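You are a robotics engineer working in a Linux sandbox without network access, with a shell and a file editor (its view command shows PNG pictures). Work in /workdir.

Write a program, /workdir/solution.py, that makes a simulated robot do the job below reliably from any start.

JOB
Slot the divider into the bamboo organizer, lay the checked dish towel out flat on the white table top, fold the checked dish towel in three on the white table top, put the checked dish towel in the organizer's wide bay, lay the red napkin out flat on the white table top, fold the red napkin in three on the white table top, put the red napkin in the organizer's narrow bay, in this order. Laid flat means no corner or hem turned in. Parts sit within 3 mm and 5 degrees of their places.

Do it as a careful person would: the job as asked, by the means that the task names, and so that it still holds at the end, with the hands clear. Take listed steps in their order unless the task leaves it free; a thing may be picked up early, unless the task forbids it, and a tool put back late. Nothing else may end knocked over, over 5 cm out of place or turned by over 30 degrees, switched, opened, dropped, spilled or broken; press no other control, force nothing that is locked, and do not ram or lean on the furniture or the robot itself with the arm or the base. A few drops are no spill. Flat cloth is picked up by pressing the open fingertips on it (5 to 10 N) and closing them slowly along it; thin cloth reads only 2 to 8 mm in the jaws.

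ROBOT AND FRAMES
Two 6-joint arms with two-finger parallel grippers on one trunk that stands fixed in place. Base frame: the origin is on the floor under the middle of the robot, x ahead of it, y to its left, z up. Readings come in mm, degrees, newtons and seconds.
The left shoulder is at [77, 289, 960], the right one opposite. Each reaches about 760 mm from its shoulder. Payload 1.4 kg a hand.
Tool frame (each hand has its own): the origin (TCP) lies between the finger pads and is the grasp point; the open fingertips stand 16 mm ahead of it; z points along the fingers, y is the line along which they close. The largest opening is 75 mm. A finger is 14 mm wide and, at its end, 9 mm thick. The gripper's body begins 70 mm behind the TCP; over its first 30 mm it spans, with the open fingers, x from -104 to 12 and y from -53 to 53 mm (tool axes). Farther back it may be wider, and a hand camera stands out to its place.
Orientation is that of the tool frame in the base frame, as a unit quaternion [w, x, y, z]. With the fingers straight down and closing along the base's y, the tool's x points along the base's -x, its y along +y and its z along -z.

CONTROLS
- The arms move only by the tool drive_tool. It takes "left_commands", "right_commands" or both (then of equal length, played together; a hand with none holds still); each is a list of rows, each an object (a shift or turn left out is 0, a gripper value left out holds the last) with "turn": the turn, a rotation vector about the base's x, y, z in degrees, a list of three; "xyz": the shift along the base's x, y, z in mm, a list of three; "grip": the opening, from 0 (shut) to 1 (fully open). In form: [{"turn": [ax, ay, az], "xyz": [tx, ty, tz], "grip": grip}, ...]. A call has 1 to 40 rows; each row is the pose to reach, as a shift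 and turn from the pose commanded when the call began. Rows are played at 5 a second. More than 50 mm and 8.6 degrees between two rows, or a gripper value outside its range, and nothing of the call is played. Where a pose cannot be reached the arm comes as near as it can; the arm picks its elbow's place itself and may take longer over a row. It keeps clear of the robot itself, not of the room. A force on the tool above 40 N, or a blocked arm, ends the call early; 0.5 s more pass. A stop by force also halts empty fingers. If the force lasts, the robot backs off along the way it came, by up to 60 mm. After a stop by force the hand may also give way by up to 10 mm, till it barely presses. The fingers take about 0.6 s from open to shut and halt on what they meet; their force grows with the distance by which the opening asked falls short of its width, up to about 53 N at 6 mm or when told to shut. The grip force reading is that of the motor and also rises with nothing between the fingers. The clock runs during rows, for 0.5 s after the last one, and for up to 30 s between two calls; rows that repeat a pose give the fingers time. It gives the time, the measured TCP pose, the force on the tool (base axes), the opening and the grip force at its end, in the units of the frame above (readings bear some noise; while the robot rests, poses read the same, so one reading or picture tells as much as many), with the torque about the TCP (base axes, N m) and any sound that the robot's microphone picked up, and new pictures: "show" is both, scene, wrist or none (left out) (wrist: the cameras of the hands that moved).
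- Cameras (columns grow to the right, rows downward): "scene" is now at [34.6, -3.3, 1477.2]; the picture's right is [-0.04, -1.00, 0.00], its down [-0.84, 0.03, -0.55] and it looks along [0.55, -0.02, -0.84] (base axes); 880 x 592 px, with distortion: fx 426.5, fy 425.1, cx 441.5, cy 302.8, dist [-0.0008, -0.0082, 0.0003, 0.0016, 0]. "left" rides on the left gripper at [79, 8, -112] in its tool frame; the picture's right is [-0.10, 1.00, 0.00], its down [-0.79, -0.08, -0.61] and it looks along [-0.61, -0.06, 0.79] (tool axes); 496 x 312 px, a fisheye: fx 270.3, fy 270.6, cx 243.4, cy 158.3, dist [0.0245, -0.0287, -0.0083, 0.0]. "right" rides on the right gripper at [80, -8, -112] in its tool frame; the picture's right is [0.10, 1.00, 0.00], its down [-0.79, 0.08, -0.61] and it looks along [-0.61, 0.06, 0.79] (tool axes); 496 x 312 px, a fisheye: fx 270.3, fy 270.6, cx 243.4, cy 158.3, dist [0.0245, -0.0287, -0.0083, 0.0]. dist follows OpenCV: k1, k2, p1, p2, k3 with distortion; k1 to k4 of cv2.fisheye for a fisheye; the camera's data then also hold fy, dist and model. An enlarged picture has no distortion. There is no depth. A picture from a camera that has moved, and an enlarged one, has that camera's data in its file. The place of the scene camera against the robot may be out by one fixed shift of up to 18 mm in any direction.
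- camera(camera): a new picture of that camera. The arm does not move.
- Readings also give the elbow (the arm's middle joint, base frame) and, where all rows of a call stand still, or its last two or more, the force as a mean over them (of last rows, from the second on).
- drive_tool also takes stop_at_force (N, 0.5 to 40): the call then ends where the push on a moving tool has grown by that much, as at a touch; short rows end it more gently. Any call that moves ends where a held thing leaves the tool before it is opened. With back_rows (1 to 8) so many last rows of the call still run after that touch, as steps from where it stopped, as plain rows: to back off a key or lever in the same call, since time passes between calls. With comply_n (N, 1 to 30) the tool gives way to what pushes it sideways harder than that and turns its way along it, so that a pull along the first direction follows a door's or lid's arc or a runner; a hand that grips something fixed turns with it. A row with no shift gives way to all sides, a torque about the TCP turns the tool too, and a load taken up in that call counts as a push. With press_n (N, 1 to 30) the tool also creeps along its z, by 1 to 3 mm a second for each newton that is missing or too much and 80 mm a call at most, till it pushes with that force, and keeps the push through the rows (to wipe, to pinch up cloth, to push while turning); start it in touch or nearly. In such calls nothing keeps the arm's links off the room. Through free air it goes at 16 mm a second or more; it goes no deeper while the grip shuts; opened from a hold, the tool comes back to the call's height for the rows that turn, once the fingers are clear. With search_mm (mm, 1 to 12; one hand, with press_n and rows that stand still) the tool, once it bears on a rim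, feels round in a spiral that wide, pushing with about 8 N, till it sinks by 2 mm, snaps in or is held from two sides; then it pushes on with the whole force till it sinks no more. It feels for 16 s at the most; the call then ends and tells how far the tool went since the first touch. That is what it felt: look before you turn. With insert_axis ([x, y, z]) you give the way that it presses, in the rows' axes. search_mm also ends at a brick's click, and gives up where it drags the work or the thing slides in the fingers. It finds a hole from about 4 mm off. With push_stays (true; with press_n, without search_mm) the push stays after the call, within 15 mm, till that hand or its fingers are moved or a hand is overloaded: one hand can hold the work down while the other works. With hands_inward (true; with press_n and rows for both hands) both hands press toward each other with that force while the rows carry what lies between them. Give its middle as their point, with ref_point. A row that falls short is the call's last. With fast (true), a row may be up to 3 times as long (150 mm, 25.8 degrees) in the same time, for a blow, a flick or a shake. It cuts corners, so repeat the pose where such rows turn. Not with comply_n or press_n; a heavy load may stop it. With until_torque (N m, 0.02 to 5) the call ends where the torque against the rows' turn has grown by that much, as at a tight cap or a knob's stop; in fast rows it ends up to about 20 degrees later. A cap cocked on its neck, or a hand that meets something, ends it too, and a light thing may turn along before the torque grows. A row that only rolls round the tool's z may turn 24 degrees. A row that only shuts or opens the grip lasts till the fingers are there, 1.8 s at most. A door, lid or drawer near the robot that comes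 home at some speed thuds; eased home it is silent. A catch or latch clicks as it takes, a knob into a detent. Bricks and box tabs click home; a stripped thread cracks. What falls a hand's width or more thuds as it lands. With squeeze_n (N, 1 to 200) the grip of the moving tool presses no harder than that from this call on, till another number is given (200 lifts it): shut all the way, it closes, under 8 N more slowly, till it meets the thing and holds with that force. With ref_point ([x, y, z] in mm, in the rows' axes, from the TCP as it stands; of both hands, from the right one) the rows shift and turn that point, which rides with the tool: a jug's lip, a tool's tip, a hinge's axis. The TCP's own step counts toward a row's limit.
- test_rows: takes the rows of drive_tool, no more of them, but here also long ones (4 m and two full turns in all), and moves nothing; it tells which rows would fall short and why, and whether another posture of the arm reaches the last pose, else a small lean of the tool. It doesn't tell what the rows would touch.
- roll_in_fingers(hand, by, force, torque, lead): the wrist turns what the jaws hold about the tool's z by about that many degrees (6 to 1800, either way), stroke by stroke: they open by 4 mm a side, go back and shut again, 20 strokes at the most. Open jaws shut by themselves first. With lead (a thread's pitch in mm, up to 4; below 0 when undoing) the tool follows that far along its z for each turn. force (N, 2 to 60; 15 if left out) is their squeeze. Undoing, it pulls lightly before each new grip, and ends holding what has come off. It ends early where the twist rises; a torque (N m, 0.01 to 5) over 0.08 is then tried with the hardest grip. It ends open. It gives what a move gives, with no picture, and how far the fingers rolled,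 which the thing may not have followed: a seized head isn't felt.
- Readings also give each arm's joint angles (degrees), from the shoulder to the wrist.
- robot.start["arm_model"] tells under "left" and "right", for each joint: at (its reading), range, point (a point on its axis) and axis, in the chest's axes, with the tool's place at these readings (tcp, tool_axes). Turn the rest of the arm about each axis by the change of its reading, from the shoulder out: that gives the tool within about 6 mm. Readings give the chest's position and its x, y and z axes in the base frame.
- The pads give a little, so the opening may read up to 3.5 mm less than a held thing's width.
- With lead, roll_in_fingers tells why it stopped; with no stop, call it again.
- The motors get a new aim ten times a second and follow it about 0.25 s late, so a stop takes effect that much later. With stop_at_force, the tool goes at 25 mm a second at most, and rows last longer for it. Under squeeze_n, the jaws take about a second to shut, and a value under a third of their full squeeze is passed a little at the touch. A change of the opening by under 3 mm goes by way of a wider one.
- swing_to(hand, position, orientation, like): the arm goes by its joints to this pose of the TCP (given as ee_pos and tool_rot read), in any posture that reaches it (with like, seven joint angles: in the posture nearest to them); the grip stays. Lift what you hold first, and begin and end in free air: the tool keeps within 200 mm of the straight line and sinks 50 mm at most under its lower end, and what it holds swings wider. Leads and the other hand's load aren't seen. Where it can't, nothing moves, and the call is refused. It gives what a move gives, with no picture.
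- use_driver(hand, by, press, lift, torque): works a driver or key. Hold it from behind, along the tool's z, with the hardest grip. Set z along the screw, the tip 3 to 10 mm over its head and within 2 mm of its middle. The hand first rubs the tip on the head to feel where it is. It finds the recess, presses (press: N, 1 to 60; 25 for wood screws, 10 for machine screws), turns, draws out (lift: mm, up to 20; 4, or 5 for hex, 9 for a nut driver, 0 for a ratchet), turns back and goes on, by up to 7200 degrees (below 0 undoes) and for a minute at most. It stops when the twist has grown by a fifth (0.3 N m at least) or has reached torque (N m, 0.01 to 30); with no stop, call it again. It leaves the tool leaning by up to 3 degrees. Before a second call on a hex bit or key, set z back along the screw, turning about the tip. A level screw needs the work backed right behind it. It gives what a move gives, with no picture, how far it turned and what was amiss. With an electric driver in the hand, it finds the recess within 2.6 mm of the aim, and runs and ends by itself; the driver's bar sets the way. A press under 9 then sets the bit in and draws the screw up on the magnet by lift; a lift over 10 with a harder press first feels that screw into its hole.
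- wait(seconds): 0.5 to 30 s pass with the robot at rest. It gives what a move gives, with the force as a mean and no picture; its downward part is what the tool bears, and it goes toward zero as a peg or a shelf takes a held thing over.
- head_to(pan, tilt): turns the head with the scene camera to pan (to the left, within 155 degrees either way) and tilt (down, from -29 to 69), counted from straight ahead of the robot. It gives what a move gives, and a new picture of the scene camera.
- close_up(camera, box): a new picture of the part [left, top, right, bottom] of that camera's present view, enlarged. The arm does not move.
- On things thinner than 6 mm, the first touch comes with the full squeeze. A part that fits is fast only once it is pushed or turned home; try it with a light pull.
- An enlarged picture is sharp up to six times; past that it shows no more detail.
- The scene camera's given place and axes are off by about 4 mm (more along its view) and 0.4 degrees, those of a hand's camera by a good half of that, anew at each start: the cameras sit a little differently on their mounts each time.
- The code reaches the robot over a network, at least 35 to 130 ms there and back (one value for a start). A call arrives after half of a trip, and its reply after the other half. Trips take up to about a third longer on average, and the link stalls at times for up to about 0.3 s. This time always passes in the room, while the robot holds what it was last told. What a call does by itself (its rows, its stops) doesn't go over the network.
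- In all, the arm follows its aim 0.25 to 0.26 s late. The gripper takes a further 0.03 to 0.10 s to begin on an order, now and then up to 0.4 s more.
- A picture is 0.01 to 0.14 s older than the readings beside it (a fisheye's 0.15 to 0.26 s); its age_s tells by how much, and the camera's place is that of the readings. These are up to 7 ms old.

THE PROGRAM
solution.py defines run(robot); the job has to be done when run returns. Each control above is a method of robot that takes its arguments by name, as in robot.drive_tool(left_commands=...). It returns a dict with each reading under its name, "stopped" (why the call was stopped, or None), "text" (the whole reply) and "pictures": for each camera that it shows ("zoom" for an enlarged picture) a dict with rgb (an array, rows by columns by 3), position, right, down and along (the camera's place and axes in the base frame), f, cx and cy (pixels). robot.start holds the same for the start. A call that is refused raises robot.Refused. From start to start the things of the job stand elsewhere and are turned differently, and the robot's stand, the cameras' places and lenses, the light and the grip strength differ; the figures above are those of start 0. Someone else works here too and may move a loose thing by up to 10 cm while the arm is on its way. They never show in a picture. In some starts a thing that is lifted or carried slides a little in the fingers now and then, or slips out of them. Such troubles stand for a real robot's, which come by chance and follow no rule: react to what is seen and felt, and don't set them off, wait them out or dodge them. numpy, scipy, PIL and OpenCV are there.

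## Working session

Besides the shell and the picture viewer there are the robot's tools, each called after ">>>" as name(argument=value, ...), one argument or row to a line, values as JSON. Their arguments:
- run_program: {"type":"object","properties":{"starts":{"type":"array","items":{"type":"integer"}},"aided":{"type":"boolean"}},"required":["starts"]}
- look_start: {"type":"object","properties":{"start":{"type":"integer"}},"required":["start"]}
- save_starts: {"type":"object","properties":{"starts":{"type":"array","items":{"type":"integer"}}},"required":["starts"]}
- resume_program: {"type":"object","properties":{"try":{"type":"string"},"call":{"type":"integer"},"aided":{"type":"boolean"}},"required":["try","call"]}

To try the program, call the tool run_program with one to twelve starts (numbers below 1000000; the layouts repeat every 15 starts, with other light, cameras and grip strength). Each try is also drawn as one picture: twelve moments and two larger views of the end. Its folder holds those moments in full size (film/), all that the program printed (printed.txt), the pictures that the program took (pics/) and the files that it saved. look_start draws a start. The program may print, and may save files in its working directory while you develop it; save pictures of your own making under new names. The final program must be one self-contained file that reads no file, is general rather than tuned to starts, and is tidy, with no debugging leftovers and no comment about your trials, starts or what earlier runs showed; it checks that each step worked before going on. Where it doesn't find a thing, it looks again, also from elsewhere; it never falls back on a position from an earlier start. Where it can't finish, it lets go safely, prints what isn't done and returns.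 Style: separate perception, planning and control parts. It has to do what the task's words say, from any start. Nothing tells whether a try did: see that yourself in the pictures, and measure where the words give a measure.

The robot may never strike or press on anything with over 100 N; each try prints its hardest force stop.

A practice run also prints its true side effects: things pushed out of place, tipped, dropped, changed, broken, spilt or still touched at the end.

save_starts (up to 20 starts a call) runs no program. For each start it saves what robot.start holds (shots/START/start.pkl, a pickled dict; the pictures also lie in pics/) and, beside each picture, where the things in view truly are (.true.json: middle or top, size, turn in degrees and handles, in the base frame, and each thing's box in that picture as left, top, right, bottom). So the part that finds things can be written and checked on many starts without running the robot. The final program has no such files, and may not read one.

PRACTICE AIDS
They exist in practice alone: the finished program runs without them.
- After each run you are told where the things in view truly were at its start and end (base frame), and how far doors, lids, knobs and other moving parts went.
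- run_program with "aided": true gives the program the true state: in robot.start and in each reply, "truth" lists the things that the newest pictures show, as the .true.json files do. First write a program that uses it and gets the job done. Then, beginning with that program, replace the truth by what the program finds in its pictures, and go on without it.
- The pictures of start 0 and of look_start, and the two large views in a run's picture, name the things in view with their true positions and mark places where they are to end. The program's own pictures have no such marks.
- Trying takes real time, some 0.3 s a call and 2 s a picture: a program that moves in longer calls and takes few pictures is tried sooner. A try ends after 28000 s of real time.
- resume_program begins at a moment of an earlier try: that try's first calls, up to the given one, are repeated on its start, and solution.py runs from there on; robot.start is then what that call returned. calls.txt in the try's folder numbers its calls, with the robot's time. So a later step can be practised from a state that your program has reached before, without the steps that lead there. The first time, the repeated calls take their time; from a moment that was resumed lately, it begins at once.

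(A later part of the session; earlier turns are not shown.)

```bash
cd /workdir && cat src/b_see.py
```

```text
# ---------------------------------------------------------------------------------------------
# The things of the job
# ---------------------------------------------------------------------------------------------

ORGANIZER_SIZE = np.array([314.0, 298.0, 45.0])
ORGANIZER_WALL, ORGANIZER_FLOOR, SLOT_OFFSET = 7.0, 4.0, 23.0
DIVIDER_SIZE = np.array([298.0, 8.0, 52.0])
REST_SIZE = np.array([140.0, 44.0, 22.0])
REST_FLOOR = 6.0


@dataclass(frozen=True)
class Cloth:
    name: str
    length: float
    width: float
    checked: bool


TOWEL = Cloth("checked dish towel", 384.0, 256.0, True)
NAPKIN = Cloth("red napkin", 270.0, 270.0, False)


@dataclass
class Box:
    centre: np.ndarray
    rot: np.ndarray
    size: np.ndarray

    SIGNS = np.array([[i, j, k] for i in (-1, 1) for j in (-1, 1) for k in (-1, 1)])
    EDGES = np.array([(a, b) for a, b in combinations(range(8), 2) if a ^ b in (1, 2, 4)])

    @classmethod
    def standing(cls, xy, foot, yaw, size):
        return cls(at_height(xy, foot + size[2] / 2), turn(UP, yaw), size)

    @property
    def yaw(self):
        return bearing(self.rot[:, 0])

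    @property
    def foot(self):
        return self.centre[2] - self.size[2] / 2

    def point(self, local):
        return self.centre + np.asarray(local, float) @ self.rot.T

    def corners(self):
        return self.point(self.SIGNS * self.size / 2)

    def distance(self, points):
        return norm(np.maximum(np.abs((points - self.centre) @ self.rot) - self.size / 2, 0))

    def outside(self, origin, rays):
        """The angle (radians) by which each ray from the origin passes outside the box's silhouette."""
        corners = unit(self.corners() - origin)
        planes = unit(np.cross(corners[self.EDGES[:, 0]], corners[self.EDGES[:, 1]]))
        sides = planes @ corners.T
        planes = np.vstack([planes[sides.max(1) < 1e-7], -planes[sides.min(1) > -1e-7]])
        return (rays @ planes.T).max(1)


# ---------------------------------------------------------------------------------------------
# Perception
# ---------------------------------------------------------------------------------------------

class Picture:
    """A camera's picture with its optics, and its colours measured against the white table."""

    def __init__(self, data):
        self.origin = np.array(data["position"], float)
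        self.axes = np.array([data["right"], data["down"], data["along"]], float)
        self.focal = data["f"]
        self.matrix = np.array([[data["f"], 0, data["cx"]], [0, data.get("fy", data["f"]), data["cy"]], [0, 0, 1.0]])
        self.distortion = np.array(data.get("dist", np.zeros(5)), float)
        self.lens = cv2.fisheye if data.get("model") == "fisheye" else cv2
        self.rgb = cv2.GaussianBlur(np.asarray(data["rgb"], np.float32), (0, 0), 0.8)
        logs = np.log(self.rgb + 4)
        blue = logs[..., 2][self.rgb.max(2) < 250]
        low, high = np.percentile(blue, [85, 97])
        logs -= np.median(logs[(logs[..., 2] >= low) & (logs[..., 2] <= high)], axis=0)
        self.warm, self.red, self.light = logs[..., 0] - logs[..., 2], logs[..., 0] - logs[..., 1], logs.mean(2)

    def remount(self, read, true):
        """Put a hand's camera where it is with the hand at `true` rather than at `read`."""
        change = true.rot @ read.rot.T
        self.origin = true.tip + change @ (self.origin - read.tip)
        self.axes = self.axes @ change.T
        return self

    def project(self, points):
        local = ((np.reshape(points, (-1, 3)) - self.origin) @ self.axes.T)
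        local[:, 2] = np.maximum(local[:, 2], 1e-3)
        pixels = self.lens.projectPoints(local[:, None], np.zeros(3), np.zeros(3), self.matrix, self.distortion)[0]
        return pixels.reshape(np.shape(points)[:-1] + (2,))

    def rays(self, pixels):
        flat = self.lens.undistortPoints(np.array(pixels, float).reshape(-1, 1, 2), self.matrix, self.distortion)[:, 0]
        return unit(np.c_[flat, np.ones(len(flat))] @ self.axes)

    @staticmethod
    def sample(layer, pixels):
        return ndimage.map_coordinates(layer, [pixels[..., 1], pixels[..., 0]], order=1, cval=np.nan)

    def wood(self):
        return (self.warm > 0.45) & (self.red < 0.62 * self.warm) & (self.light > -1.9)


class TopView:
    """A picture redrawn as seen from above on a level plane: rows run along x, columns along y."""

    def __init__(self, picture, low, high, level, step=1.0):
        self.low, self.step = np.floor(np.asarray(low, float)[:2]), step
        xs, ys = (np.arange(self.low[i], high[i], step) for i in (0, 1))
        self.points = np.dstack(np.meshgrid(xs, ys, indexing="ij") + (np.full((len(xs), len(ys)), level),))
        pixels = picture.project(self.points)
        layers = [picture.sample(layer, pixels) for layer in (picture.warm, picture.red, picture.light)]
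        self.seen = np.isfinite(layers[0])
        self.warm, self.red, self.light = (np.nan_to_num(layer).astype(np.float32) for layer in layers)
        self.wood = (self.warm > 0.45) & (self.red < 0.62 * self.warm) & (self.light > -1.9)

    def disc(self, radius):
        size = 2 * int(round(radius / self.step)) + 1
        return cv2.getStructuringElement(cv2.MORPH_ELLIPSE, (size, size))

    def morph(self, mask, operation, radius):
        pad = int(radius / self.step) + 2
        done = cv2.morphologyEx(np.pad(mask, pad).astype(np.uint8), operation, self.disc(radius))
        return done[pad:-pad, pad:-pad] > 0

    def outlines(self, mask, least_area):
        """Counter-clockwise outlines of the mask's patches, the largest first."""
        found = cv2.findContours(mask.astype(np.uint8), cv2.RETR_EXTERNAL, cv2.CHAIN_APPROX_NONE)[0]
        lines = [self.low + self.step * contour[:, 0, ::-1] for contour in found]
        lines = [line if area(line) > 0 else line[::-1] for line in lines if abs(area(line)) >= least_area]
        return sorted(lines, key=area, reverse=True)

    def dye(self, cloth):
        """From 0 to 1, how strongly each cell shows the cloth's colour."""
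        return np.clip(-self.warm / 0.6 if cloth.checked else (self.red - 0.55 * np.clip(self.warm, 0, 0.9)) / 0.5, 0, 1)

    def cloth_mask(self, cloth):
        dye = self.dye(cloth)
        if not cloth.checked:
            return self.morph(self.morph(dye > 0.5, cv2.MORPH_CLOSE, 4), cv2.MORPH_OPEN, 1)
        blue = self.morph((dye > 0.75) & (self.light < -0.5), cv2.MORPH_OPEN, 1)
        tinged = (dye > 0.22) & (self.light < -0.2) & self.morph(blue, cv2.MORPH_DILATE, 20)
        return self.morph(self.morph(tinged, cv2.MORPH_CLOSE, 13), cv2.MORPH_OPEN, 1)


def area(line):
    return 0.5 * np.sum(line[:, 0] * np.roll(line[:, 1], -1) - line[:, 1] * np.roll(line[:, 0], -1))


def least_rectangle(points):
    """Centre, side lengths (the longer first) and bearing of the longer side."""
    centre, sides, angle = cv2.minAreaRect(np.asarray(points, np.float32))
    return np.array(centre), np.sort(sides)[::-1], wrap(angle + (0 if sides[0] >= sides[1] else 90), 180)


def robust_fit(misses, guess, spread, scales, firm=lambda values: [], start=None):
    """The values near `guess` that make most of `misses(values)` and all of `firm(values)` small."""
    guess = np.asarray(guess, float)
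    values = guess if start is None else start
    for scale in scales:
        def cost(trial):
            miss = misses(trial) / scale
            return np.r_[0.5 * np.sign(miss) * np.sqrt(np.log1p(miss ** 2)), (trial - guess) / spread, firm(trial)]
        values = optimize.least_squares(cost, values, x_scale=spread, xtol=1e-4, ftol=1e-4, max_nfev=30).x
    return values


def wood_edge_rays(picture):
    """Rays through the edges where wood stands against the white table."""
    wood = picture.wood()
    found = cv2.findContours(wood.astype(np.uint8), cv2.RETR_LIST, cv2.CHAIN_APPROX_NONE)[0]
    cells = np.vstack([np.zeros((1, 2), int)] + [contour[::3, 0] for contour in found if len(contour) > 30])
    slope = np.gradient(cv2.GaussianBlur(wood.astype(np.float32), (0, 0), 2.5))
    outward = -unit(np.c_[slope[1][cells[:, 1], cells[:, 0]], slope[0][cells[:, 1], cells[:, 0]]])
    steps = np.linspace(-4, 4, 17)
    across = cells[:, None] + outward[:, None] * steps[:, None]
    blue, warm, light = (picture.sample(layer, across) for layer in (picture.rgb[..., 2], picture.warm, picture.light))
    clear = np.isfinite(blue).all(1) & (np.abs(warm[:, -1]) < 0.3) & (light[:, -1] > -1.0) & (blue[:, -1] > 1.5 * blue[:, 0])
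    clear[0] = False
    rise = np.clip(np.diff(blue[clear]), 0, None) ** 3
    offset = rise @ (steps[1:] + steps[:-1]) / 2 / rise.sum(1)
    return picture.rays(cells[clear] + outward[clear] * offset[:, None]) if clear.any() else np.zeros((0, 3))


def fit_boxes(picture, boxes_for, guess, spread, gate):
    """Fit boxes to the wood's outline; gives the values and the length of outline (mm) that agrees.

    Only edges within `gate` mm of the first guess's silhouette count.
    """
    rays = wood_edge_rays(picture)
    distance = norm(boxes_for(guess)[0].centre - picture.origin)

    def misses(values):
        return distance * np.min([box.outside(picture.origin, rays) for box in boxes_for(values)], axis=0)

    rays = rays[np.abs(misses(guess)) < gate]
    if len(rays) < 20:
        return np.asarray(guess, float), 0.0
    values = robust_fit(misses, guess, np.asarray(spread, float), (gate / 3, 2.0, 0.7))
    return values, np.sum(np.abs(misses(values)) < 1.5) * 3 * distance / picture.focal


def fit_arm_errors(errors, views, touches, organizer):
    """Set an arm's error model from (read pose, picture) views of the organizer and read poses on the table."""
    sights = []
    for pose, picture in views:
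        rays = wood_edge_rays(picture)
        near = np.abs(organizer.outside(picture.origin, rays)) < 0.2
        sights.append((pose, errors.effects(pose), (picture.origin - pose.tip) @ pose.rot, rays[near] @ pose.rot))

    def misses(values):
        angles = []
        for pose, effects, origin, rays in sights:
            true = displaced(pose, effects @ values)
            angles.append(organizer.outside(true.tip + true.rot @ origin, rays @ true.rot.T))
        return np.degrees(np.concatenate(angles))

    def agreement(values, scale):
        return np.sum(np.exp(-(misses(values) / scale) ** 2))

    heights = [(pose.tip[2] - organizer.foot, errors.effects(pose)[2]) for pose in touches]
    twists = [np.r_[0, 0, 0, wrist, np.zeros(6)] for wrist in product(np.arange(-7.5, 8.0, 2.5), repeat=3)]
    starts = [errors.values] + ([] if touches else sorted(twists, key=lambda values: -agreement(values, 1.5))[:4])
    fits = [robust_fit(misses, np.zeros(len(errors.SPREAD)), errors.SPREAD, (1.5, 0.6, 0.3),
                       lambda trial: [3 * (height + effect @ trial) for height, effect in heights], start)
            for start in starts]
    values = max(fits, key=lambda fit: agreement(fit, 0.4))
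    if agreement(values, 0.4) < 250:
        raise Setback(f"the {errors.hand} hand's camera does not see enough of the organizer")
    errors.values = values


@dataclass
class Corner:
    point: np.ndarray
    outward: np.ndarray
    edges: tuple
    flaw: float
    place: float


def resampled(line):
    """A closed outline, lightly smoothed, with a point every mm."""
    line = ndimage.gaussian_filter1d(line.astype(float), 1.0, axis=0, mode="wrap")
    run = np.r_[0, np.cumsum(norm(np.roll(line, -1, 0) - line))]
    marks = np.arange(0, run[-1], 1.0)
    return np.c_[tuple(np.interp(marks, run, np.r_[line[:, i], line[0, i]]) for i in (0, 1))]


def find_corners(line, reach=30):
    """Places where two straight stretches of the outline meet at about a right angle."""
    before, after = unit(np.roll(line, 20, 0) - line), unit(np.roll(line, -20, 0) - line)
    convex = after[:, 0] * before[:, 1] - after[:, 1] * before[:, 0] > 0
    bend = np.where(convex, 180 - np.degrees(np.arccos(np.clip(np.sum(before * after, 1), -1, 1))), 0)
    corners = []
    for i in np.nonzero((bend > 45) & (bend == ndimage.maximum_filter1d(bend, 31, mode="wrap")))[0]:
        middles, edges, wobble = [], [], 0.0
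        for way in (-1, 1):
            stretch = line[(i + way * np.arange(5, reach)) % len(line)]
            middles.append(stretch.mean(0))
            along = np.linalg.svd(stretch - middles[-1], full_matrices=False)[2][0]
            edges.append(along * np.sign(along @ (stretch[-1] - stretch[0])))
            wobble += np.std((stretch - middles[-1]) @ leftward(along))
        angle = np.degrees(np.arccos(np.clip(edges[0] @ edges[1], -1, 1)))
        if not 40 < angle < 135:
            continue
        point = middles[0] + edges[0] * np.linalg.solve(np.c_[edges[0], -edges[1]], middles[1] - middles[0])[0]
        blunt = norm(line - point).min()
        flaw = abs(angle - 90) / 12 + wobble / 1.2 + max(blunt - 2, 0) / 2.5
        corners.append(Corner(point if blunt < 5 else line[i], -unit(edges[0] + edges[1]), tuple(edges), flaw, i / len(line)))
    return corners


class Sighting:
    """A cloth as the scene camera sees it."""

    def __init__(self, cloth, view, line):
        self.cloth, self.view = cloth, view
        self.line = resampled(line)
        self.area = area(self.line)
        self.cover = self.area / (cloth.length * cloth.width)
        self.centre, self.sides, self.yaw = least_rectangle(self.line)
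        self.corners = find_corners(self.line)

    def depth(self, point):
        """How far inside the outline a point lies; negative outside."""
        return cv2.pointPolygonTest(self.line.astype(np.float32), tuple(map(float, point[:2])), True)


class Sheet:
    """The rectangle that an outline follows for the most part: `across` points left, `ahead` away."""

    def __init__(self, line):
        centre, _, yaw = least_rectangle(line)
        yaw = wrap(yaw, 90)
        for _ in range(3):
            axes = np.array([heading(yaw), heading(yaw + 90)])
            local = (line - centre) @ axes.T
            half = np.percentile(np.abs(local), 90, axis=0)
            offsets, slopes, weights = np.zeros((2, 2)), [], []
            for axis in (0, 1):
                for end, sign in enumerate((-1, 1)):
                    side = local[(sign * local[:, axis] > 0) & (np.abs(local[:, 1 - axis]) < 0.75 * half[1 - axis])]
                    slope, offsets[axis, end] = np.polyfit(side[:, 1 - axis], side[:, axis], 1) if len(side) > 9 else (0, 0)
                    slopes.append(slope if axis else -slope)
                    weights.append(half[1 - axis] ** 2)
            centre = centre + offsets.mean(1) @ axes
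            yaw += np.degrees(np.average(slopes, weights=weights))
        self.centre, self.yaw = centre, yaw
        self.ahead, self.across = heading(yaw), heading(yaw + 90)
        self.depth, self.span = offsets[:, 1] - offsets[:, 0]

    def point(self, ahead, across):
        return self.centre + ahead * self.ahead + across * self.across


def hidden_by_fingers(points, origin, pose, opening):
    """Which points the hand's own fingers hide from its camera."""
    eye, local = (origin - pose.tip) @ pose.rot, (points - pose.tip) @ pose.rot
    share = (eye[0] - 4) / np.maximum(eye[0] - local[..., 0], 1e-3)
    crossing = eye + (local - eye) * share[..., None]
    height, aside = -crossing[..., 2], np.abs(crossing[..., 1])
    return (height > 55) | ((height > -4) & (aside < opening / 2 + 9 + 0.6 * height))


def match_views(sighting, picture, pose, opening, spot, level, reach=24):
    """By how much the hand's camera sees the cloth round `spot` shifted, and how well it matches."""
    half = 60
    close = TopView(picture, np.floor(spot) - half, np.floor(spot) + half + 0.5, level)
    foreign = close.morph(close.wood | ((close.light < -1.1) & (close.dye(sighting.cloth) < 0.3)), cv2.MORPH_DILATE, 3)
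    usable = close.seen & ~foreign & ~hidden_by_fingers(close.points, picture.origin, pose, opening)
    weight = (usable * np.exp(-norm(close.points[..., :2] - spot) ** 2 / (2 * 30.0 ** 2))).astype(np.float32)
    weight /= max(weight.sum(), 1e-6)
    patch = cv2.GaussianBlur(close.dye(sighting.cloth), (0, 0), 1.5)
    patch -= np.sum(weight * patch)
    first = np.round(close.low - sighting.view.low).astype(int) - reach
    size = 2 * (half + reach) + 1
    known = cv2.warpAffine(cv2.GaussianBlur(sighting.view.dye(sighting.cloth), (0, 0), 1.5),
                           np.array([[1.0, 0, -first[1]], [0, 1.0, -first[0]]]), (size, size))
    mean, square, joint = (cv2.matchTemplate(a, b, cv2.TM_CCORR)
                             for a, b in ((known, weight), (known ** 2, weight), (known, weight * patch)))
    likeness = joint / np.sqrt((square - mean ** 2 + 1e-3) * (np.sum(weight * patch ** 2) + 1e-3))
    shifts = reach - np.dstack(np.mgrid[:2 * reach + 1, :2 * reach + 1])
    best = np.unravel_index(np.argmax(likeness - 0.06 * (norm(shifts) / reach) ** 2), likeness.shape)
    return shifts[best].astype(float), float(likeness[best])
```

```bash
cd /workdir && cat src/d_ctl.py src/e_job.py dev/dbg.py dev/sh.py dev/mk.sh
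```

```text
# ---------------------------------------------------------------------------------------------
# Control
# ---------------------------------------------------------------------------------------------

FAST, CARRY, SLOW = 210.0, 120.0, 40.0
ROWS_PER_SECOND, ROWS_PER_CALL, ROW_TURN = 5.0, 40, 7.5
PARKED = {hand: Pose(np.array([250.0, 400.0 * side, 1005.0]), pointing(25 * side, 5)) for hand, side in SIDE.items()}


class Arms:
    """Both arms, moved in true poses and kept clear of each other."""

    def __init__(self, robot):
        self.robot = robot
        self.state = dict(robot.start)
        self.settled = True
        self.errors = {hand: ArmErrors(hand) for hand in SIDE}

    def call(self, control, **arguments):
        try:
            reply = getattr(self.robot, control)(**arguments)
        except self.robot.Refused as refusal:
            raise Setback(f"{control} was refused: {refusal}") from refusal
        self.state.update(reply)
        self.settled = control == "wait" or (self.settled and control != "drive_tool")
        return reply

    def reading(self, hand):
        w, x, y, z = self.state[hand + "_tool_rot"]
        rot = Rotation.from_quat([x, y, z, w]).as_matrix()
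        return Pose(np.array(self.state[hand + "_ee_pos"]) + FINGER_REACH * rot[:, 2], rot)

    def pose(self, hand):
        return self.errors[hand].correct(self.reading(hand))

    def force(self, hand):
        return np.array(self.state[hand + "_wrist_force"], float)

    def opening(self, hand):
        return self.state[hand + "_opening"]

    def hand_picture(self, hand):
        """A picture from the hand's camera, taken once the hand is at rest."""
        if not self.settled:
            self.call("wait", seconds=0.8)
        data = self.call("camera", camera=hand)["pictures"][hand]
        return Picture(data).remount(self.reading(hand), self.pose(hand))

    def aim(self, hand, pose):
        """The reading at which the hand truly stands at the pose, leant if reaching needs it."""
        return within_reach(hand, self.errors[hand].correct(pose, -1), 2.0)

    def play(self, rows, grips=None, **options):
        """Drive through read poses, one a row. `grips` gives a hand one opening (mm), or one a row."""
        count = len(next(iter(rows.values())))
        for first in range(0, count, ROWS_PER_CALL):
            commands = {}
            for hand, poses in rows.items():
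                origin = self.reading(hand) if first == 0 else poses[first - 1]
                lines = [{"xyz": (pose.tcp - origin.tcp).tolist(), "turn": turn_between(origin.rot, pose.rot).tolist()}
                         for pose in poses[first:first + ROWS_PER_CALL]]
                if grips and hand in grips:
                    for line, width in zip(lines, np.broadcast_to(grips[hand], count)[first:]):
                        line["grip"] = float(width / FULL_OPENING)
                commands[hand + "_commands"] = lines
            reply = self.call("drive_tool", **commands, **options)
            if reply["stopped"]:
                return reply["stopped"]
        return None

    def route(self, ways, speed):
        """Rows through the waypoints, at these speeds (mm/s) for the legs, eased in and out."""
        here = {hand: self.pose(hand) for hand in ways}
        track, clock = [{hand: self.reading(hand) for hand in ways}], [0.0]
        legs = len(next(iter(ways.values())))
        for leg, leg_speed in enumerate(np.broadcast_to(speed, legs)):
            goal = {hand: ways[hand][leg] for hand in ways}
            parts = 1 + int(max(max(norm(goal[h].tip - here[h].tip) / 25, norm(turn_between(here[h].rot, goal[h].rot)) / 8)
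                                for h in ways))
            for part in range(1, parts + 1):
                last, step = track[-1], {h: self.aim(h, here[h].toward(goal[h], part / parts)) for h in ways}
                clock.append(clock[-1] + 1e-3 + max(
                    max(norm(step[h].tcp - last[h].tcp) * ROWS_PER_SECOND / leg_speed,
                        norm(turn_between(last[h].rot, step[h].rot)) / ROW_TURN) for h in ways))
                track.append(step)
            here = goal
        count, paces = 0, np.zeros(0)
        while paces.sum() < clock[-1]:
            count += 1
            paces = np.minimum(1.0, 0.45 * np.minimum(np.arange(count) + 1, count - np.arange(count)))
        marks = np.interp(np.cumsum(paces) * clock[-1] / paces.sum(), clock, np.arange(len(clock)))
        firsts = np.minimum(marks.astype(int), len(track) - 2)
        return {h: [track[i][h].toward(track[i + 1][h], mark - i) for i, mark in zip(firsts, marks)] for h in ways}

    def keeps_apart(self, rows):
        standing = {hand: self.pose(hand) for hand in SIDE}
        least = min(3.0, arm_gap(standing) - 5)
        return all(arm_gap({**standing, **{h: self.errors[h].correct(pose) for h, pose in zip(rows, poses)}}) > least
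                   for poses in zip(*rows.values()))

    def move(self, ways, speed=FAST, grips=None, hold=0, **options):
        """Move hands through lists of true poses; a Setback if they would meet or do not arrive."""
        rows = {hand: poses + poses[-1:] * hold for hand, poses in self.route(ways, speed).items()}
        if not self.keeps_apart(rows):
            raise Setback("the arms would come too near each other")
        stopped = self.play(rows, grips, **options)
        if stopped and "left the tool" in stopped:
            raise Setback("the held thing slipped out")
        if stopped and "stop_at_force" not in options:
            raise Setback(stopped)
        if not stopped and max(norm(self.reading(hand).tip - rows[hand][-1].tip) for hand in rows) > 30:
            raise Setback("a hand did not arrive")
        return stopped

    def shift(self, shifts, speed=SLOW, **options):
        return self.move({hand: [self.pose(hand).shifted(shift)] for hand, shift in shifts.items()}, speed, **options)

    def stand(self, hands, rows, grips=None, **options):
        return self.play({hand: [self.reading(hand)] * rows for hand in hands}, grips, **options)

    def park(self, hands, clear, grips=None):
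        """Rise to the height `clear` and draw back out of the scene camera's view."""
        ways = {}
        for hand in hands:
            pose = self.pose(hand)
            if norm(pose.tip - PARKED[hand].tip) > 25:
                ways[hand] = [pose.shifted(UP * max(clear - pose.tip[2], 0)), PARKED[hand]]
        if ways:
            self.move(ways, grips=grips)

    def touch_down(self, hands, press):
        """Let the fingertips sink till they bear on the table with about `press` newtons."""
        for _ in range(4):
            before = {hand: self.reading(hand).tip[2] for hand in hands}
            stopped = self.stand(hands, 4, press_n=press, insert_axis=[0, 0, -1])
            if stopped:
                raise Setback(stopped)
            if all(before[h] - self.reading(h).tip[2] < 2 or self.force(h)[2] > 0.8 * press for h in hands):
                return
        raise Setback("the fingers did not reach the table")

    def level_fingers(self, hand, press, opening):
        """Roll a pressing hand till both fingertips bear."""
        for size in (1.5, 1.1, 0.8, 0.5):
            pose = self.reading(hand)
            axis = unit(np.cross(pose.rot[:, 1], UP))
            lever = 1000 * np.dot(self.state[hand + "_ft_torque"], axis) / max(self.force(hand)[2], 4)
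            share = np.clip(lever / (opening / 2 + 3), -1, 1)
            if abs(share) < 0.5:
                break
            self.play({hand: [pose.turned(axis, share * size)] * 2}, press_n=press)


class Station:
    """The robot at its table: looks, and keeps what it has found."""
    GAZE = (0.0, 56.0)

    def __init__(self, robot):
        self.arms = Arms(robot)
        self.level = 740.0
        self.organizer = None
        self.scene = None

    def overview(self):
        self.scene = Picture(self.arms.call("camera", camera="scene")["pictures"]["scene"])
        return self.scene

    def close_up(self, points, margin=10):
        pixels = self.scene.project(np.array(points, float))
        size = self.scene.rgb.shape[1::-1]
        box = np.r_[np.maximum(pixels.min(0) - margin, 0), np.minimum(pixels.max(0) + margin, size)]
        return Picture(self.arms.call("close_up", camera="scene", box=[int(v) for v in box])["pictures"]["zoom"])

    def whole_view(self):
        return TopView(self.overview(), (200, -650), (950, 600), self.level, 3.0)

    def find_organizer(self):
        view = self.whole_view()
        patches = [least_rectangle(line) for line in view.outlines(view.morph(view.wood, cv2.MORPH_OPEN, 45), 40000)]
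        patches = [patch for patch in patches if norm(patch[1] - ORGANIZER_SIZE[:2] - 20) < 70]
        if not patches:
            raise Setback("the organizer is not in view")
        centre, _, yaw = patches[0]
        centre = centre - 0.03 * (centre - self.scene.origin[:2])
        picture = self.close_up(Box.standing(centre, self.level, yaw, ORGANIZER_SIZE + 20).corners())
        fits = [fit_boxes(picture, lambda v: [Box.standing(v[:2], v[3], v[2], ORGANIZER_SIZE)],
                          [*centre, wrap(yaw + quarter, 180), self.level], [20, 20, 5, 15], 30) for quarter in (0, 90)]
        values, agreeing = max(fits, key=lambda fit: fit[1])
        if agreeing < 600:
            raise Setback("the organizer's outline is not clear")
        self.organizer = Box.standing(values[:2], values[3], values[2], ORGANIZER_SIZE)
        self.level = values[3]

    def free_spot(self, wish):
        """The bare place on the table nearest to `wish`."""
        view = self.whole_view()
        bare = view.seen & (np.abs(view.warm) < 0.2) & (view.light > -0.7)
        places = view.points[view.morph(view.morph(bare, cv2.MORPH_CLOSE, 3), cv2.MORPH_ERODE, 36)][:, :2]
        if not len(places):
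            raise Setback("there is no bare place on the table")
        return places[np.argmin(norm(places - wish))]

    def calibrate(self, hand):
        """Learn the arm's errors from its camera's views of the organizer and a touch on the table."""
        arms, centre, views = self.arms, self.organizer.centre, []
        spot = self.free_spot([360, 130 * SIDE[hand] + 50])
        if norm(centre - FOOT[hand]) < 600:
            stands = [(-155, 0, 250, 0, 8), (-35, 0, 160, 0, 0), (-90, 110, 170, -25, 0), (-10, 220, 130, -75, 0)]
        else:
            stands = [(-130, 340, 170, -60, 20), (0, 320, 130, -85, 20), (-5, 220, 130, -70, 30), (-90, 200, 190, -55, 35)]
        for x, y, height, yaw, pitch in stands:
            tip = at_height(centre[:2] + [x, y], self.level + height)
            arms.move({hand: [Pose(tip, pointing(yaw, pitch))]}, grips={hand: 0}, hold=1)
            views.append((arms.reading(hand), arms.hand_picture(hand)))
        fit_arm_errors(arms.errors[hand], views, [], self.organizer)
        down = Pose(at_height(spot, self.level), pointing(azimuth(hand, spot)))
        arms.move({hand: [down.shifted(UP * 130), down.shifted(UP * 22)]}, [FAST, CARRY])
        arms.touch_down([hand], 7)
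        fit_arm_errors(arms.errors[hand], views, [arms.reading(hand)], self.organizer)
        arms.shift({hand: UP * 15})
        arms.park([hand], self.level + 130)

    def find_cloth(self, cloth):
        view = self.whole_view()
        lines = view.outlines(view.cloth_mask(cloth), 2500)
        if not lines:
            raise Setback(f"the {cloth.name} is not in view")
        low, high = lines[0].min(0) - 30, lines[0].max(0) + 30
        picture = self.close_up([[x, y, self.level] for x in (low[0], high[0]) for y in (low[1], high[1])], 0)
        view = TopView(picture, low, high, self.level + 1)
        lines = view.outlines(view.cloth_mask(cloth), 2500)
        if not lines:
            raise Setback(f"the {cloth.name} is not clear in the picture")
        self.picture = picture
        return Sighting(cloth, view, lines[0])


# ---- dev hooks
import os,re,time,pickle,traceback
from PIL import Image
np.set_printoptions(precision=1,suppress=True,linewidth=220)
START=int(re.search(r'start(\d+)',os.getcwd()).group(1)) if re.search(r'start(\d+)',os.getcwd()) else 0
D=dict(n=0,t=0,t0=time.time(),k=0,truth={})
def log(*a):
    with open('log.txt','a') as f: print(f"[{D['n']} t={D['t']:.0f}]",*[round(float(x),2) if isinstance(x,(float,np.floating)) else x for x in a],file=f)
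_call=Arms.call
def call(self,control,**a):
    r=_call(self,control,**a); D['n']+=1; D['t']=self.state['time']; D['arms']=self
    for t in r.get('truth',[]) or []: D['truth'][t['name']]=t
    if control=='drive_tool':
        for l in r['text'].split('\n'):
            if not any(k in l for k in ('time:','_ee_pos','_tool_rot','wrist_force','ft_torque','_opening','finger_force','joint angles','_elbow','chest','head pan','mean force','joints allow','stops so far','truth','picture','as was asked')): log('   !',l[:170])
    return r
Arms.call=call
def truth(name):
    for k,t in D['truth'].items():
        if name in k: return t
def save(tag,im):
    D['k']+=1; Image.fromarray(np.ascontiguousarray(im)).save(f"d{D['k']:03d}_{D['n']}_{tag}.jpg",quality=88)
def top_rgb(pic,v):
    px=pic.project(v.points).astype(np.float32); return cv2.remap(pic.rgb,px[...,0],px[...,1],cv2.INTER_LINEAR).astype(np.uint8)[::-1,::-1].copy()
def draw(pic,s,marks=()):
    v=s.view; im=top_rgb(pic,v); H,W=im.shape[:2]; P=lambda p:(int(round(W-1-(p[1]-v.low[1]))),int(round(H-1-(p[0]-v.low[0]))))
    for p in s.line[::4]: cv2.circle(im,P(p),0,(0,255,0),-1)
    for c in s.corners:
        cv2.circle(im,P(c.point),3,(255,0,255),1); cv2.putText(im,f'{c.flaw:.1f}',P(c.point+c.outward*14+[0,10]),0,0.4,(255,0,0),1)
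    return im
_find=Station.find_cloth
def find_cloth(self,cloth):
    s=_find(self,cloth); save('look',draw(self.picture,s)); t=truth(cloth.name)
    log('look',cloth.name[:3],'cover',s.cover,'c',s.centre,'sides',s.sides,'yaw',s.yaw,'| true',*([np.array(t['corners']).astype(int).tolist(),t['top_z']] if t else [])); return s
Station.find_cloth=find_cloth
def snap(arms,hand,tag):
    save(tag+hand[0],arms.call('camera',camera=hand)['pictures'][hand]['rgb'][20:230,90:400])
def guarded(f):
    def run(robot):
        try: f(robot)
        except Exception: log(traceback.format_exc()[-900:]); print('EXC')
        log('end real',time.time()-D['t0'])
    return run
import sys,glob,os,re
from PIL import Image, ImageDraw
# sh.py run regex cols cellw cellh [starts]  -> one row group per start
run,rx,cols,w,h=sys.argv[1],sys.argv[2],*map(int,sys.argv[3:6]); starts=sys.argv[6:]
dirs=[f'/workdir/runs/{run}_start{s}' for s in starts] or sorted(glob.glob(f'/workdir/runs/{run}_start*'),key=lambda d:int(d.split('start')[1]))
cells=[]
for d in dirs:
    fs=[f for f in sorted(glob.glob(d+'/d*.jpg')) if re.search(rx,os.path.basename(f))]
    a,b=(os.environ.get('R','0:999').split(':')); fs=fs[int(a):int(b) if b else None]
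    cells+=fs+([None]*(-len(fs)%cols) if not os.environ.get('PACK') else [])
S=Image.new('RGB',(cols*w,h*((len(cells)+cols-1)//cols))); D=ImageDraw.Draw(S)
for k,f in enumerate(cells):
    if not f: continue
    im=Image.open(f); s=min(w/im.width,h/im.height); S.paste(im.resize((int(im.width*s),int(im.height*s)),Image.LANCZOS),(k%cols*w,k//cols*h))
    t=f.split('start')[1].split('/')[0]+' '+os.path.basename(f)[5:-4]; D.rectangle([k%cols*w,k//cols*h,k%cols*w+6*len(t),k//cols*h+11],fill=0); D.text((k%cols*w+1,k//cols*h),t,fill=(0,255,0))
S.save('/workdir/dev/s.png'); print(S.size)
#!/bin/bash
# solution.py = src parts + the given dev files
cd /workdir; cat src/[a-z]_*.py > solution.py; for f in "$@"; do cat dev/$f >> solution.py; done; python3 -m py_compile solution.py && date
```

```bash
cd /workdir && cat dev/x3.py; ls runs/017_start1; cat runs/017_start1/log.txt; cat runs/017_start2/log.txt | tail -30
```

```text
_fa=fit_arm_errors
def fit_arm_errors(e,v,t,o):
    if t: log('touch err',e.correct(t[0]).tip[2]-o.foot)
    _fa(e,v,t,o); log('cal',e.hand,e.values)
def approach(S,G,entry=95):
    A=S.arms; hover={h:g.pose(S.level+22+g.thickness) for h,g in G.items()}; grips={h:g.width for h,g in G.items()}
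    if all(norm(A.pose(h).tip[:2]-g.spot)<40 for h,g in G.items()): return A.move({h:[hover[h]] for h in G},CARRY,grips=grips,hold=3)
    for high in (entry,50):
      for out in (0,90):
        W={}
        for h,g in G.items():
            top=hover[h].shifted(-hover[h].rot[:,2]*(high-22)/hover[h].rot[2,2]*-1)
            side=at_height(heading(azimuth(h,g.spot)+90*SIDE[h])*out,25 if out else 0)
            W[h]=[top.shifted(side),top,hover[h]]
        if A.keeps_apart(A.route(W,FAST)):
            log('approach',high,out); return A.move(W,[FAST,CARRY,CARRY],grips=grips,hold=1)
    raise Setback('no way in')
def pinch(S,seen,G,press=7,anchor=1.0,lift=10,roll=0.0):
    A=S.arms; roll,anchor=[v if isinstance(v,dict) else {h:v for h in G} for v in (roll,anchor)]; at=lambda h,z: G[h].pose(S.level+z,roll[h])
    for h in G: A.errors[h].trim[:2]=0
    approach(S,G); M={}
    for h,g in G.items():
        M[h]=match_views(seen,A.hand_picture(h),A.pose(h),A.opening(h),g.spot,S.level+1+g.thickness)
        if M[h][1]>0.7: A.errors[h].trim[:2]-=M[h][0]
    A.move({h:[at(h,10+G[h].thickness),at(h,4+G[h].thickness/2)] for h in G},[60,SLOW]); A.touch_down(G,press); info={}
    for h,g in G.items():
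        z=A.pose(h).tip[2]-S.level-1-6*np.sin(np.radians(g.pitch))
        lever=1000*np.dot(A.state[h+'_ft_torque'],unit(np.cross(at_height(g.inward,0),UP)))/max(A.force(h)[2],4)
        info[h]=('shift',M[h][0],'like',M[h][1],'z',z,'lever',round(lever),'F',A.force(h)[2],'err',A.pose(h).tip[:2]-g.spot)
        if not g.thickness: A.errors[h].trim[2]-=0.6*np.clip(z,-4,4)
    ks=np.array([0.8,0.6,0.4,0.2,0,0]); rows={}
    for h,g in G.items():
        p=A.reading(h); ax=at_height(g.inward,0); rows[h]=[p.shifted(ax*anchor[h]*g.width/2*(1-k)+ax*0.3*i) for i,k in enumerate(ks)]
    A.play(rows,{h:G[h].width*ks for h in G},press_n=press,insert_axis=[0,0,-1])
    if any(A.opening(h)>4 for h in G): A.stand(G,2,{h:0 for h in G})
    o={h:A.opening(h) for h in G}
    try: A.shift({h:UP*lift for h in G},30)
    except Setback as e: log('  ',e)
    for h,g in G.items(): log('pinch',h,g.spot.round(),round(g.yaw),g.pitch,'roll',roll[h],*info[h],'open',o[h],A.opening(h))
    D['info']=info; return {h:A.opening(h)>0.45 for h in G}
def grasp(S,seen,G,**kw):
    roll={h:-1.0 for h in G}
    for n in range(4):
        ok=pinch(S,seen,G,roll=roll,**kw); G={h:v for h,v in G.items() if not ok[h]}
        if not G: return
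        for h in G: roll[h]-=1.5*np.sign(D['info'][h][7])
    raise Setback('pinch')
def setup(robot):
    S=Station(robot); A=S.arms
    A.park(SIDE,0,grips={h:0 for h in SIDE}); A.call('head_to',pan=0,tilt=56); S.find_organizer(); log('org',S.organizer.centre,S.organizer.yaw,S.level)
    for h in SIDE: S.calibrate(h)
    S.off=S.organizer.centre[:2]-[485,-322]; keep(S)
    return S
def keep(S): pickle.dump({k:v for k,v in vars(S).items() if k not in('arms','scene','picture','organizer')}|dict(org=vars(S.organizer),err={h:vars(e) for h,e in S.arms.errors.items()}),open('state.pkl','wb'))
def restore(robot,f):
    S=Station(robot); d=pickle.load(open(f,'rb')); S.organizer=Box(**d.pop('org'))
    for h,e in d.pop('err').items(): vars(S.arms.errors[h]).update(e)
    vars(S).update(d); return S
def pair(S,x,y,z,span,yaws,pitch):
    return {h:Pose(np.array([x+S.off[0],y+S.off[1]+SIDE[h]*span/2,S.level+z]),pointing(yaws[h],pitch)) for h in SIDE}
def path(*W): return {h:[w[h] for w in W] for h in W[0]}
def span(A): return norm(A.pose('left').tip-A.pose('right').tip)
def lay(S,yc,full,V,far=560,hang=256,skew=0):
    A=S.arms; s=min(span(A),full-50); yaws={h:-SIDE[h]*40 for h in SIDE}; P=lambda x,z,s,p=15: pair(S,x,yc,z,s,yaws,p)
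    s=max(s,205); up=P(400,120,s,25); A.move(path({h:Pose(up[h].tip,A.pose(h).rot) for h in SIDE},P(400,hang+30,s,25)),150)
    while s<full+6:
        s=min(s+35,full-12) if s<full-13 else s+8
        A.move(path(P(400,hang+30,s,25)),SLOW,hold=1); pull=A.force('right')[1]-A.force('left')[1]
        if pull>7: break
    log(f'   span {s:.0f} {span(A):.0f} pull {pull:.1f}')
    save('hang',S.overview().rgb.astype(np.uint8)[60:400,190:700])
    s=span(A)-V.get('slack',6)
    A.move(path(P(280,hang-10,s),P(280,hang/2,s)),150,hold=1)
    end=P(far,8,s); end['left']=end['left'].shifted([-skew,0,0]); mid={h:end[h].shifted([-25,0,10]) for h in SIDE}
    A.move(path(P(380,45,s),mid,end),[CARRY,CARRY,50])
    A.stand(SIDE,2,{h:24 for h in SIDE}); sw=V.get('lsw',0)
    if sw: A.move({h:[A.pose(h).shifted([sw*.7,sw*.7*SIDE[h],0]),A.pose(h).shifted([sw*.7+5,(sw*.7+5)*SIDE[h],30])] for h in SIDE},60)
    else: A.shift({h:np.array([10,6*SIDE[h],30]) for h in SIDE},60)
    A.park(SIDE,S.level+120)
def grab_pair(S,seen,targets,old=False):
    C={h:min(seen.corners,key=lambda c:norm(c.point-targets[h])) for h in SIDE}
    cost,G=best_pair({h:pinch_options(h,c.point-c.outward*15,-c.outward,S.level,[S.organizer]) for h,c in C.items()},S.level)
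    if old: G={h:Pinch(h,C[h].point-C[h].outward*13,heading(y+90*SIDE[h]),y,27) for h,y in (('left',0),('right',35))}
    log('cost',cost,'gap',arm_gap({h:g.pose(S.level) for h,g in G.items()}))
    grasp(S,seen,G,anchor=0 if old else 1)
def zoom(S,tag,lo=(300,-150),hi=(620,280)):
    S.overview(); save(tag,S.close_up([[x+S.off[0],y+S.off[1],S.level] for x in (lo[0],hi[0]) for y in (lo[1],hi[1])]).rgb.astype(np.uint8)[::2,::2])
def fold(S,seen,side,flap,V,landing):
    A=S.arms; sh=Sheet(seen.line); log('sheet',sh.centre-S.off,sh.yaw,sh.depth,sh.span); inward=-side*sh.across
    near='right' if side>0 else 'left'; O={}
    for h in SIDE:
        e=-1 if h==near else 1; p=sh.point(e*sh.depth/2,side*sh.span/2); d=unit(inward-e*sh.ahead)
        c=min(seen.corners,key=lambda c:norm(c.point-p))
        if norm(c.point-p)<15 and c.flaw<3: p=c.point
        for _ in range(20):
            if seen.depth(p+d*15)>8.5: break
            p=p+d
        O[h]=pinch_options(h,p+d*15,d,S.level,[S.organizer],least_pitch=32 if h==near else 0)
    cost,G=best_pair(O,S.level); log('cost',cost,'gap',arm_gap({h:g.pose(S.level) for h,g in G.items()}))
    grasp(S,seen,G)
    crease=sh.point(0,side*(sh.span/2-flap(sh)))
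    W=fold_ways({h:A.pose(h) for h in SIDE},crease,inward,S.level,landing,near,V.get('h',0.7))
    A.move(W,90); zoom(S,'end')
    A.stand(SIDE,2,{h:24 for h in SIDE}); sw=V.get('sw',10)
    A.move({h:[A.pose(h).shifted(at_height(inward*sw,2)),A.pose(h).shifted(at_height(inward*(sw+8),35))] for h in SIDE},60)
    A.move({h:[A.pose(h).shifted(at_height(heading(azimuth(h,A.pose(h).tip)+90*SIDE[h])*60,25)-A.pose(h).rot[:,2]*50)] for h in SIDE},CARRY)
    A.park(SIDE,S.level+120)
def stow(S,seen,V,bay_y=-260):
    A=S.arms; sh=Sheet(seen.line); log('sheet',sh.centre-S.off,sh.yaw,sh.depth,sh.span); h='right'; ins=V.get('tin',14); w=V.get('tw',50)
    spot=sh.point(-sh.depth/2+ins,0); g=pinch_options(h,spot,sh.ahead,S.level,[],slant=0,width=w,thickness=8)[0]; yaw=g.yaw; an=V.get('ta',1)
    grasp(S,seen,{h:g},press=V.get('tp',8),anchor=an); snap(A,h,'stack')
    p=A.pose(h).tip; L=sh.depth-ins-w/2+10; T2=V.get('T')==2; Y=-90 if T2 else 90; P=lambda x,y,z: Pose(np.array([x+S.off[0],y+S.off[1],S.level+z]),pointing(Y))
    A.move({h:[Pose(p+at_height(sh.ahead*40,L*0.45),pointing(yaw)),Pose(p+at_height(sh.ahead*140,L+85)-[0,50,0],pointing(90))]},100,hold=2); zoom(S,'hung',(450,-200),(800,200))
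    if T2:
        A.move({h:[Pose(P(400,-120,L+85).tip,pointing(0)),P(295,bay_y,L+85),P(295,bay_y,L*0.6+45)]},100,hold=3); zoom(S,'over',(300,-480),(700,-150))
        A.move({h:[P(400,bay_y,80),P(350+L,bay_y,22),P(356+L,bay_y,14)]},80); zoom(S,'in',(320,-480),(680,-160))
    else:
        A.move({h:[P(600,bay_y,L+85)]},100,hold=5); zoom(S,'over',(450,-480),(900,-150))
        x1=370+L; W=[P(600,bay_y,L+22),P(585,bay_y,L)]+[P(x1-L*t-6,bay_y,14+L*(1-t)*k) for t,k in ((0.5,1.05),(0.85,1.05))]+[P(370,bay_y,14)]
        A.move({h:W},70); zoom(S,'in',(320,-480),(680,-160))
    A.stand([h],2,{h:22}); A.shift({h:np.array([0,0,70])},60); A.park([h],S.level+120); zoom(S,'done',(320,-480),(680,-160)); log(truth('towel'))
@guarded
def run(robot):
    V={1:dict(),2:dict(h=0.45,T=2,lsw=15),3:dict(h=1.0,sw=25,tin=25,tw=70),7:dict(sw=25,T=2,tin=25,tw=70,lsw=25),11:dict(h=0.45,sw=0,tin=6,tw=40,lsw=15),12:dict(h=0.85,sw=0,tin=40,tw=70,ta=0),13:dict(h=0.6,sw=18,tin=20,tw=60,ta=0,lsw=25),14:dict(h=0.85,sw=15,T=2,tin=6,tw=40)}[START%15]; log(V)
    S=setup(robot); A=S.arms
    seen=S.find_cloth(TOWEL); grab_pair(S,seen,{'right':S.off+[403,-46],'left':S.off+[371,108]}); lay(S,55,364,V,skew=20); seen=S.find_cloth(TOWEL)
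    sh=Sheet(seen.line); log('sheet',sh.centre-S.off,sh.yaw,sh.depth,sh.span)
    if sh.depth<245 or sh.span<370:
        grab_pair(S,seen,{'right':S.off+[320,-130],'left':S.off+[320,250]}); lay(S,60,366,V); seen=S.find_cloth(TOWEL)
    fold(S,seen,1,lambda sh:126,V,14); seen=S.find_cloth(TOWEL)
    fold(S,seen,-1,lambda sh:sh.span/2,V,22); seen=S.find_cloth(TOWEL)
    stow(S,seen,V)
calls.txt
d001_43_look.jpg
d002_61_hang.jpg
d003_68_look.jpg
d004_79_end.jpg
d005_85_look.jpg
d006_96_end.jpg
d007_102_look.jpg
d008_110_stackr.jpg
d009_113_hung.jpg
d010_116_over.jpg
d011_119_in.jpg
d012_124_done.jpg
film
film.png
log.txt
pics
printed.txt
solution.py
state.pkl
[0 t=0] {}
[4 t=4] org [ 485.2 -329.4  764.7] 0.01 742.24
[17 t=20] cal left [-1.1  0.4  0.  -1.1  2.  -0.8  4.5 -3.2  6.3  2.4  1.2 -2.8]
[21 t=29] touch err 3.22
[21 t=29] cal left [-0.9 -0.  -0.4 -0.4  1.9 -0.8  3.  -4.  -0.4  1.6  1.3 -2.6]
[36 t=48] cal right [-0.2  0.  -0.4  1.9 -0.1 -2.3  2.6 -3.6  1.8 -1.4  0.8 -0.4]
[39 t=57] touch err 2.49
[39 t=57] cal right [-0.   0.1 -2.1  3.4 -0.1 -2.1  1.1 -4.6 -4.8 -2.2  1.   0.3]
[43 t=62] look che cover 0.29 c [472.   34.8] sides [246.9 169.8] yaw -78.34 | true [[371, 108, 741], [403, -46, 741], [545, -16, 748], [517, 165, 743]] 799.0
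[43 t=62] cost 0.95 gap 47.02
[43 t=62] approach 95 0
[51 t=76] pinch left [387. 101.] -82 30.0 roll -1.0 shift [4. 0.] like 0.63 z -1.16 lever 20 F 8.8 err [ 4.6 -1.9] open 2.4 2.4
[51 t=76] pinch right [416. -42.] 109 30.0 roll -1.0 shift [-4. 12.] like 0.81 z 3.36 lever 18 F 9.0 err [2.  2.4] open 1.8 1.8
[60 t=92]    span 376 364 pull 14.5
[68 t=105] look che cover 1.03 c [432.2  48.5] sides [388.1 269.7] yaw -87.84 | true [[293, 241, 741], [306, -142, 741], [556, -131, 741], [555, 247, 753]] 754.0
[68 t=105] sheet [431.4  55.9] 1.87 264.15 384.4
[68 t=105] sheet [431.4  55.9] 1.87 264.15 384.4
[68 t=105] cost 0.33 gap 55.78
[68 t=105] approach 95 0
[76 t=120] pinch left [539. 231.] -43 18.0 roll -1.0 shift [ 5. -2.] like 0.93 z 0.12 lever 12 F 8.8 err [1.  1.7] open 2.3 2.3
[76 t=120] pinch right [306. 223.] 47 32.0 roll -1.0 shift [ 6. 16.] like 0.93 z 5.34 lever 19 F 8.3 err [3.4 6. ] open 2.2 2.2
[85 t=133] look che cover 0.63 c [433.6 -16.9] sides [281.2 235.6] yaw 1.93 | true [[290, 96, 741], [299, -131, 741], [549, -122, 741], [558, 109, 760]] 771.0
[85 t=133] sheet [428.4 -11.4] 1.82 268.52 229.16
[85 t=133] cost 0.48 gap 54.28
[85 t=133] approach 95 0
[93 t=146] pinch left [ 308. -128.] -43 32.0 roll -1.0 shift [5. 0.] like 0.97 z 0.8 lever 6 F 9.9 err [ 3.8 -6.1] open 1.8 1.9
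[93 t=146] pinch right [ 551. -115.] 62 18.0 roll -1.0 shift [-2.  6.] like 0.98 z -2.03 lever 17 F 7.9 err [ 0.8 -1.6] open 2.7 2.7
[102 t=164] look che cover 0.28 c [427.9  58.6] sides [285.7 128.9] yaw 2.78 | true [[313, 124, 754], [294, -4, 742], [560, 12, 741], [550, 109, 760]] 774.0
[102 t=164] sheet [412.1  53.9] -5.98 208.22 100.98
[102 t=164] approach 95 0
[109 t=176] pinch right [323.  56.] 84 18.0 roll -1.0 shift [-8. -1.] like 0.54 z 2.4 lever -26 F 11.9 err [0.3 1.5] open 2.6 2.6
[124 t=206] {'name': 'checked dish towel', 'centre': [497.0, -248.0, 759.0], 'corners': [[379.0, -199.0, 755.0], [366.0, -300.0, 772.0], [610.0, -300.0, 762.0], [620.0, -153.0, 752.0]], 'top_z': 797.0}
[124 t=206] end real 363.84
[44 t=64] look che cover 0.29 c [481.8  37.3] sides [247.3 170. ] yaw -78.68 | true [[371, 108, 741], [403, -46, 741], [545, -16, 748], [517, 165, 743]] 799.0
[44 t=64] cost 0.96 gap 39.8
[44 t=64] approach 95 0
[52 t=78] pinch left [398. 106.] -69 24.0 roll -1.0 shift [-7. -5.] like 0.67 z 1.23 lever -6 F 9.4 err [ 0.9 -1.2] open 2.9 2.9
[52 t=78] pinch right [425. -40.] 108 30.0 roll -1.0 shift [-3. 20.] like 0.82 z 4.76 lever 34 F 8.4 err [0.9 4.8] open 1.8 1.8
[58 t=90]    span 352 342 pull 7.3
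[66 t=104] look che cover 0.88 c [482.3  85. ] sides [390.3 262.5] yaw 83.98 | true [[323, -90, 741], [574, -107, 741], [564, 253, 741], [385, 290, 741]] 768.0
[66 t=104] sheet [465.8  85.5] -5.94 231.81 374.29
[66 t=104] cost 0.47 gap 180.43
[66 t=104] approach 95 0
[74 t=116] pinch left [404. 274.] 38 18.0 roll -1.0 shift [ 0. 10.] like 0.96 z -0.39 lever 7 F 7.5 err [ 1.2 -1.4] open 2.0 2.0
[74 t=116] pinch right [343. -85.] -37 18.0 roll -1.0 shift [ 5. 10.] like 0.97 z -1.48 lever 32 F 9.9 err [ 1.8 -1.1] open 0.0 0.0
[81 t=125] pinch right [343. -85.] -37 18.0 roll -2.5 shift [ 8. 13.] like 0.9 z -0.64 lever -17 F 10.3 err [ 0.6 -0.9] open 0.0 0.0
[88 t=134] pinch right [343. -85.] -37 18.0 roll -1.0 shift [ 8. 12.] like 0.87 z -0.25 lever 23 F 11.2 err [0.1 0.6] open 0.0 0.0
[95 t=144] pinch right [343. -85.] -37 18.0 roll -2.5 shift [ 6. 10.] like 0.91 z -0.13 lever -22 F 8.1 err [1.8 0.6] open 0.1 0.1
[95 t=144] Traceback (most recent call last):
  File "solution.py", line 922, in run
    try: f(robot)
         ~^^^^^^^
  File "solution.py", line 1054, in run
    grab_pair(S,seen,{'right':S.off+[320,-130],'left':S.off+[320,250]}); lay(S,60,366,V); seen=S.find_cloth(TOWEL)
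    ~~~~~~~~~^^^^^^^^^^^^^^^^^^^^^^^^^^^^^^^^^^^^^^^^^^^^^^^^^^^^^^^^^^
  File "solution.py", line 1010, in grab_pair
    grasp(S,seen,G,anchor=0 if old else 1)
    ~~~~~^^^^^^^^^^^^^^^^^^^^^^^^^^^^^^^^^
  File "solution.py", line 972, in grasp
    raise Setback('pinch')
<run_path>.Setback: pinch

[95 t=144] end real 237.91
```

```bash
cd /workdir && python3 dev/sh.py 017 'look|end|stack|hung|over|in|done' 7 280 230 1 3 7 11
```

```text
(1960, 1840)
```

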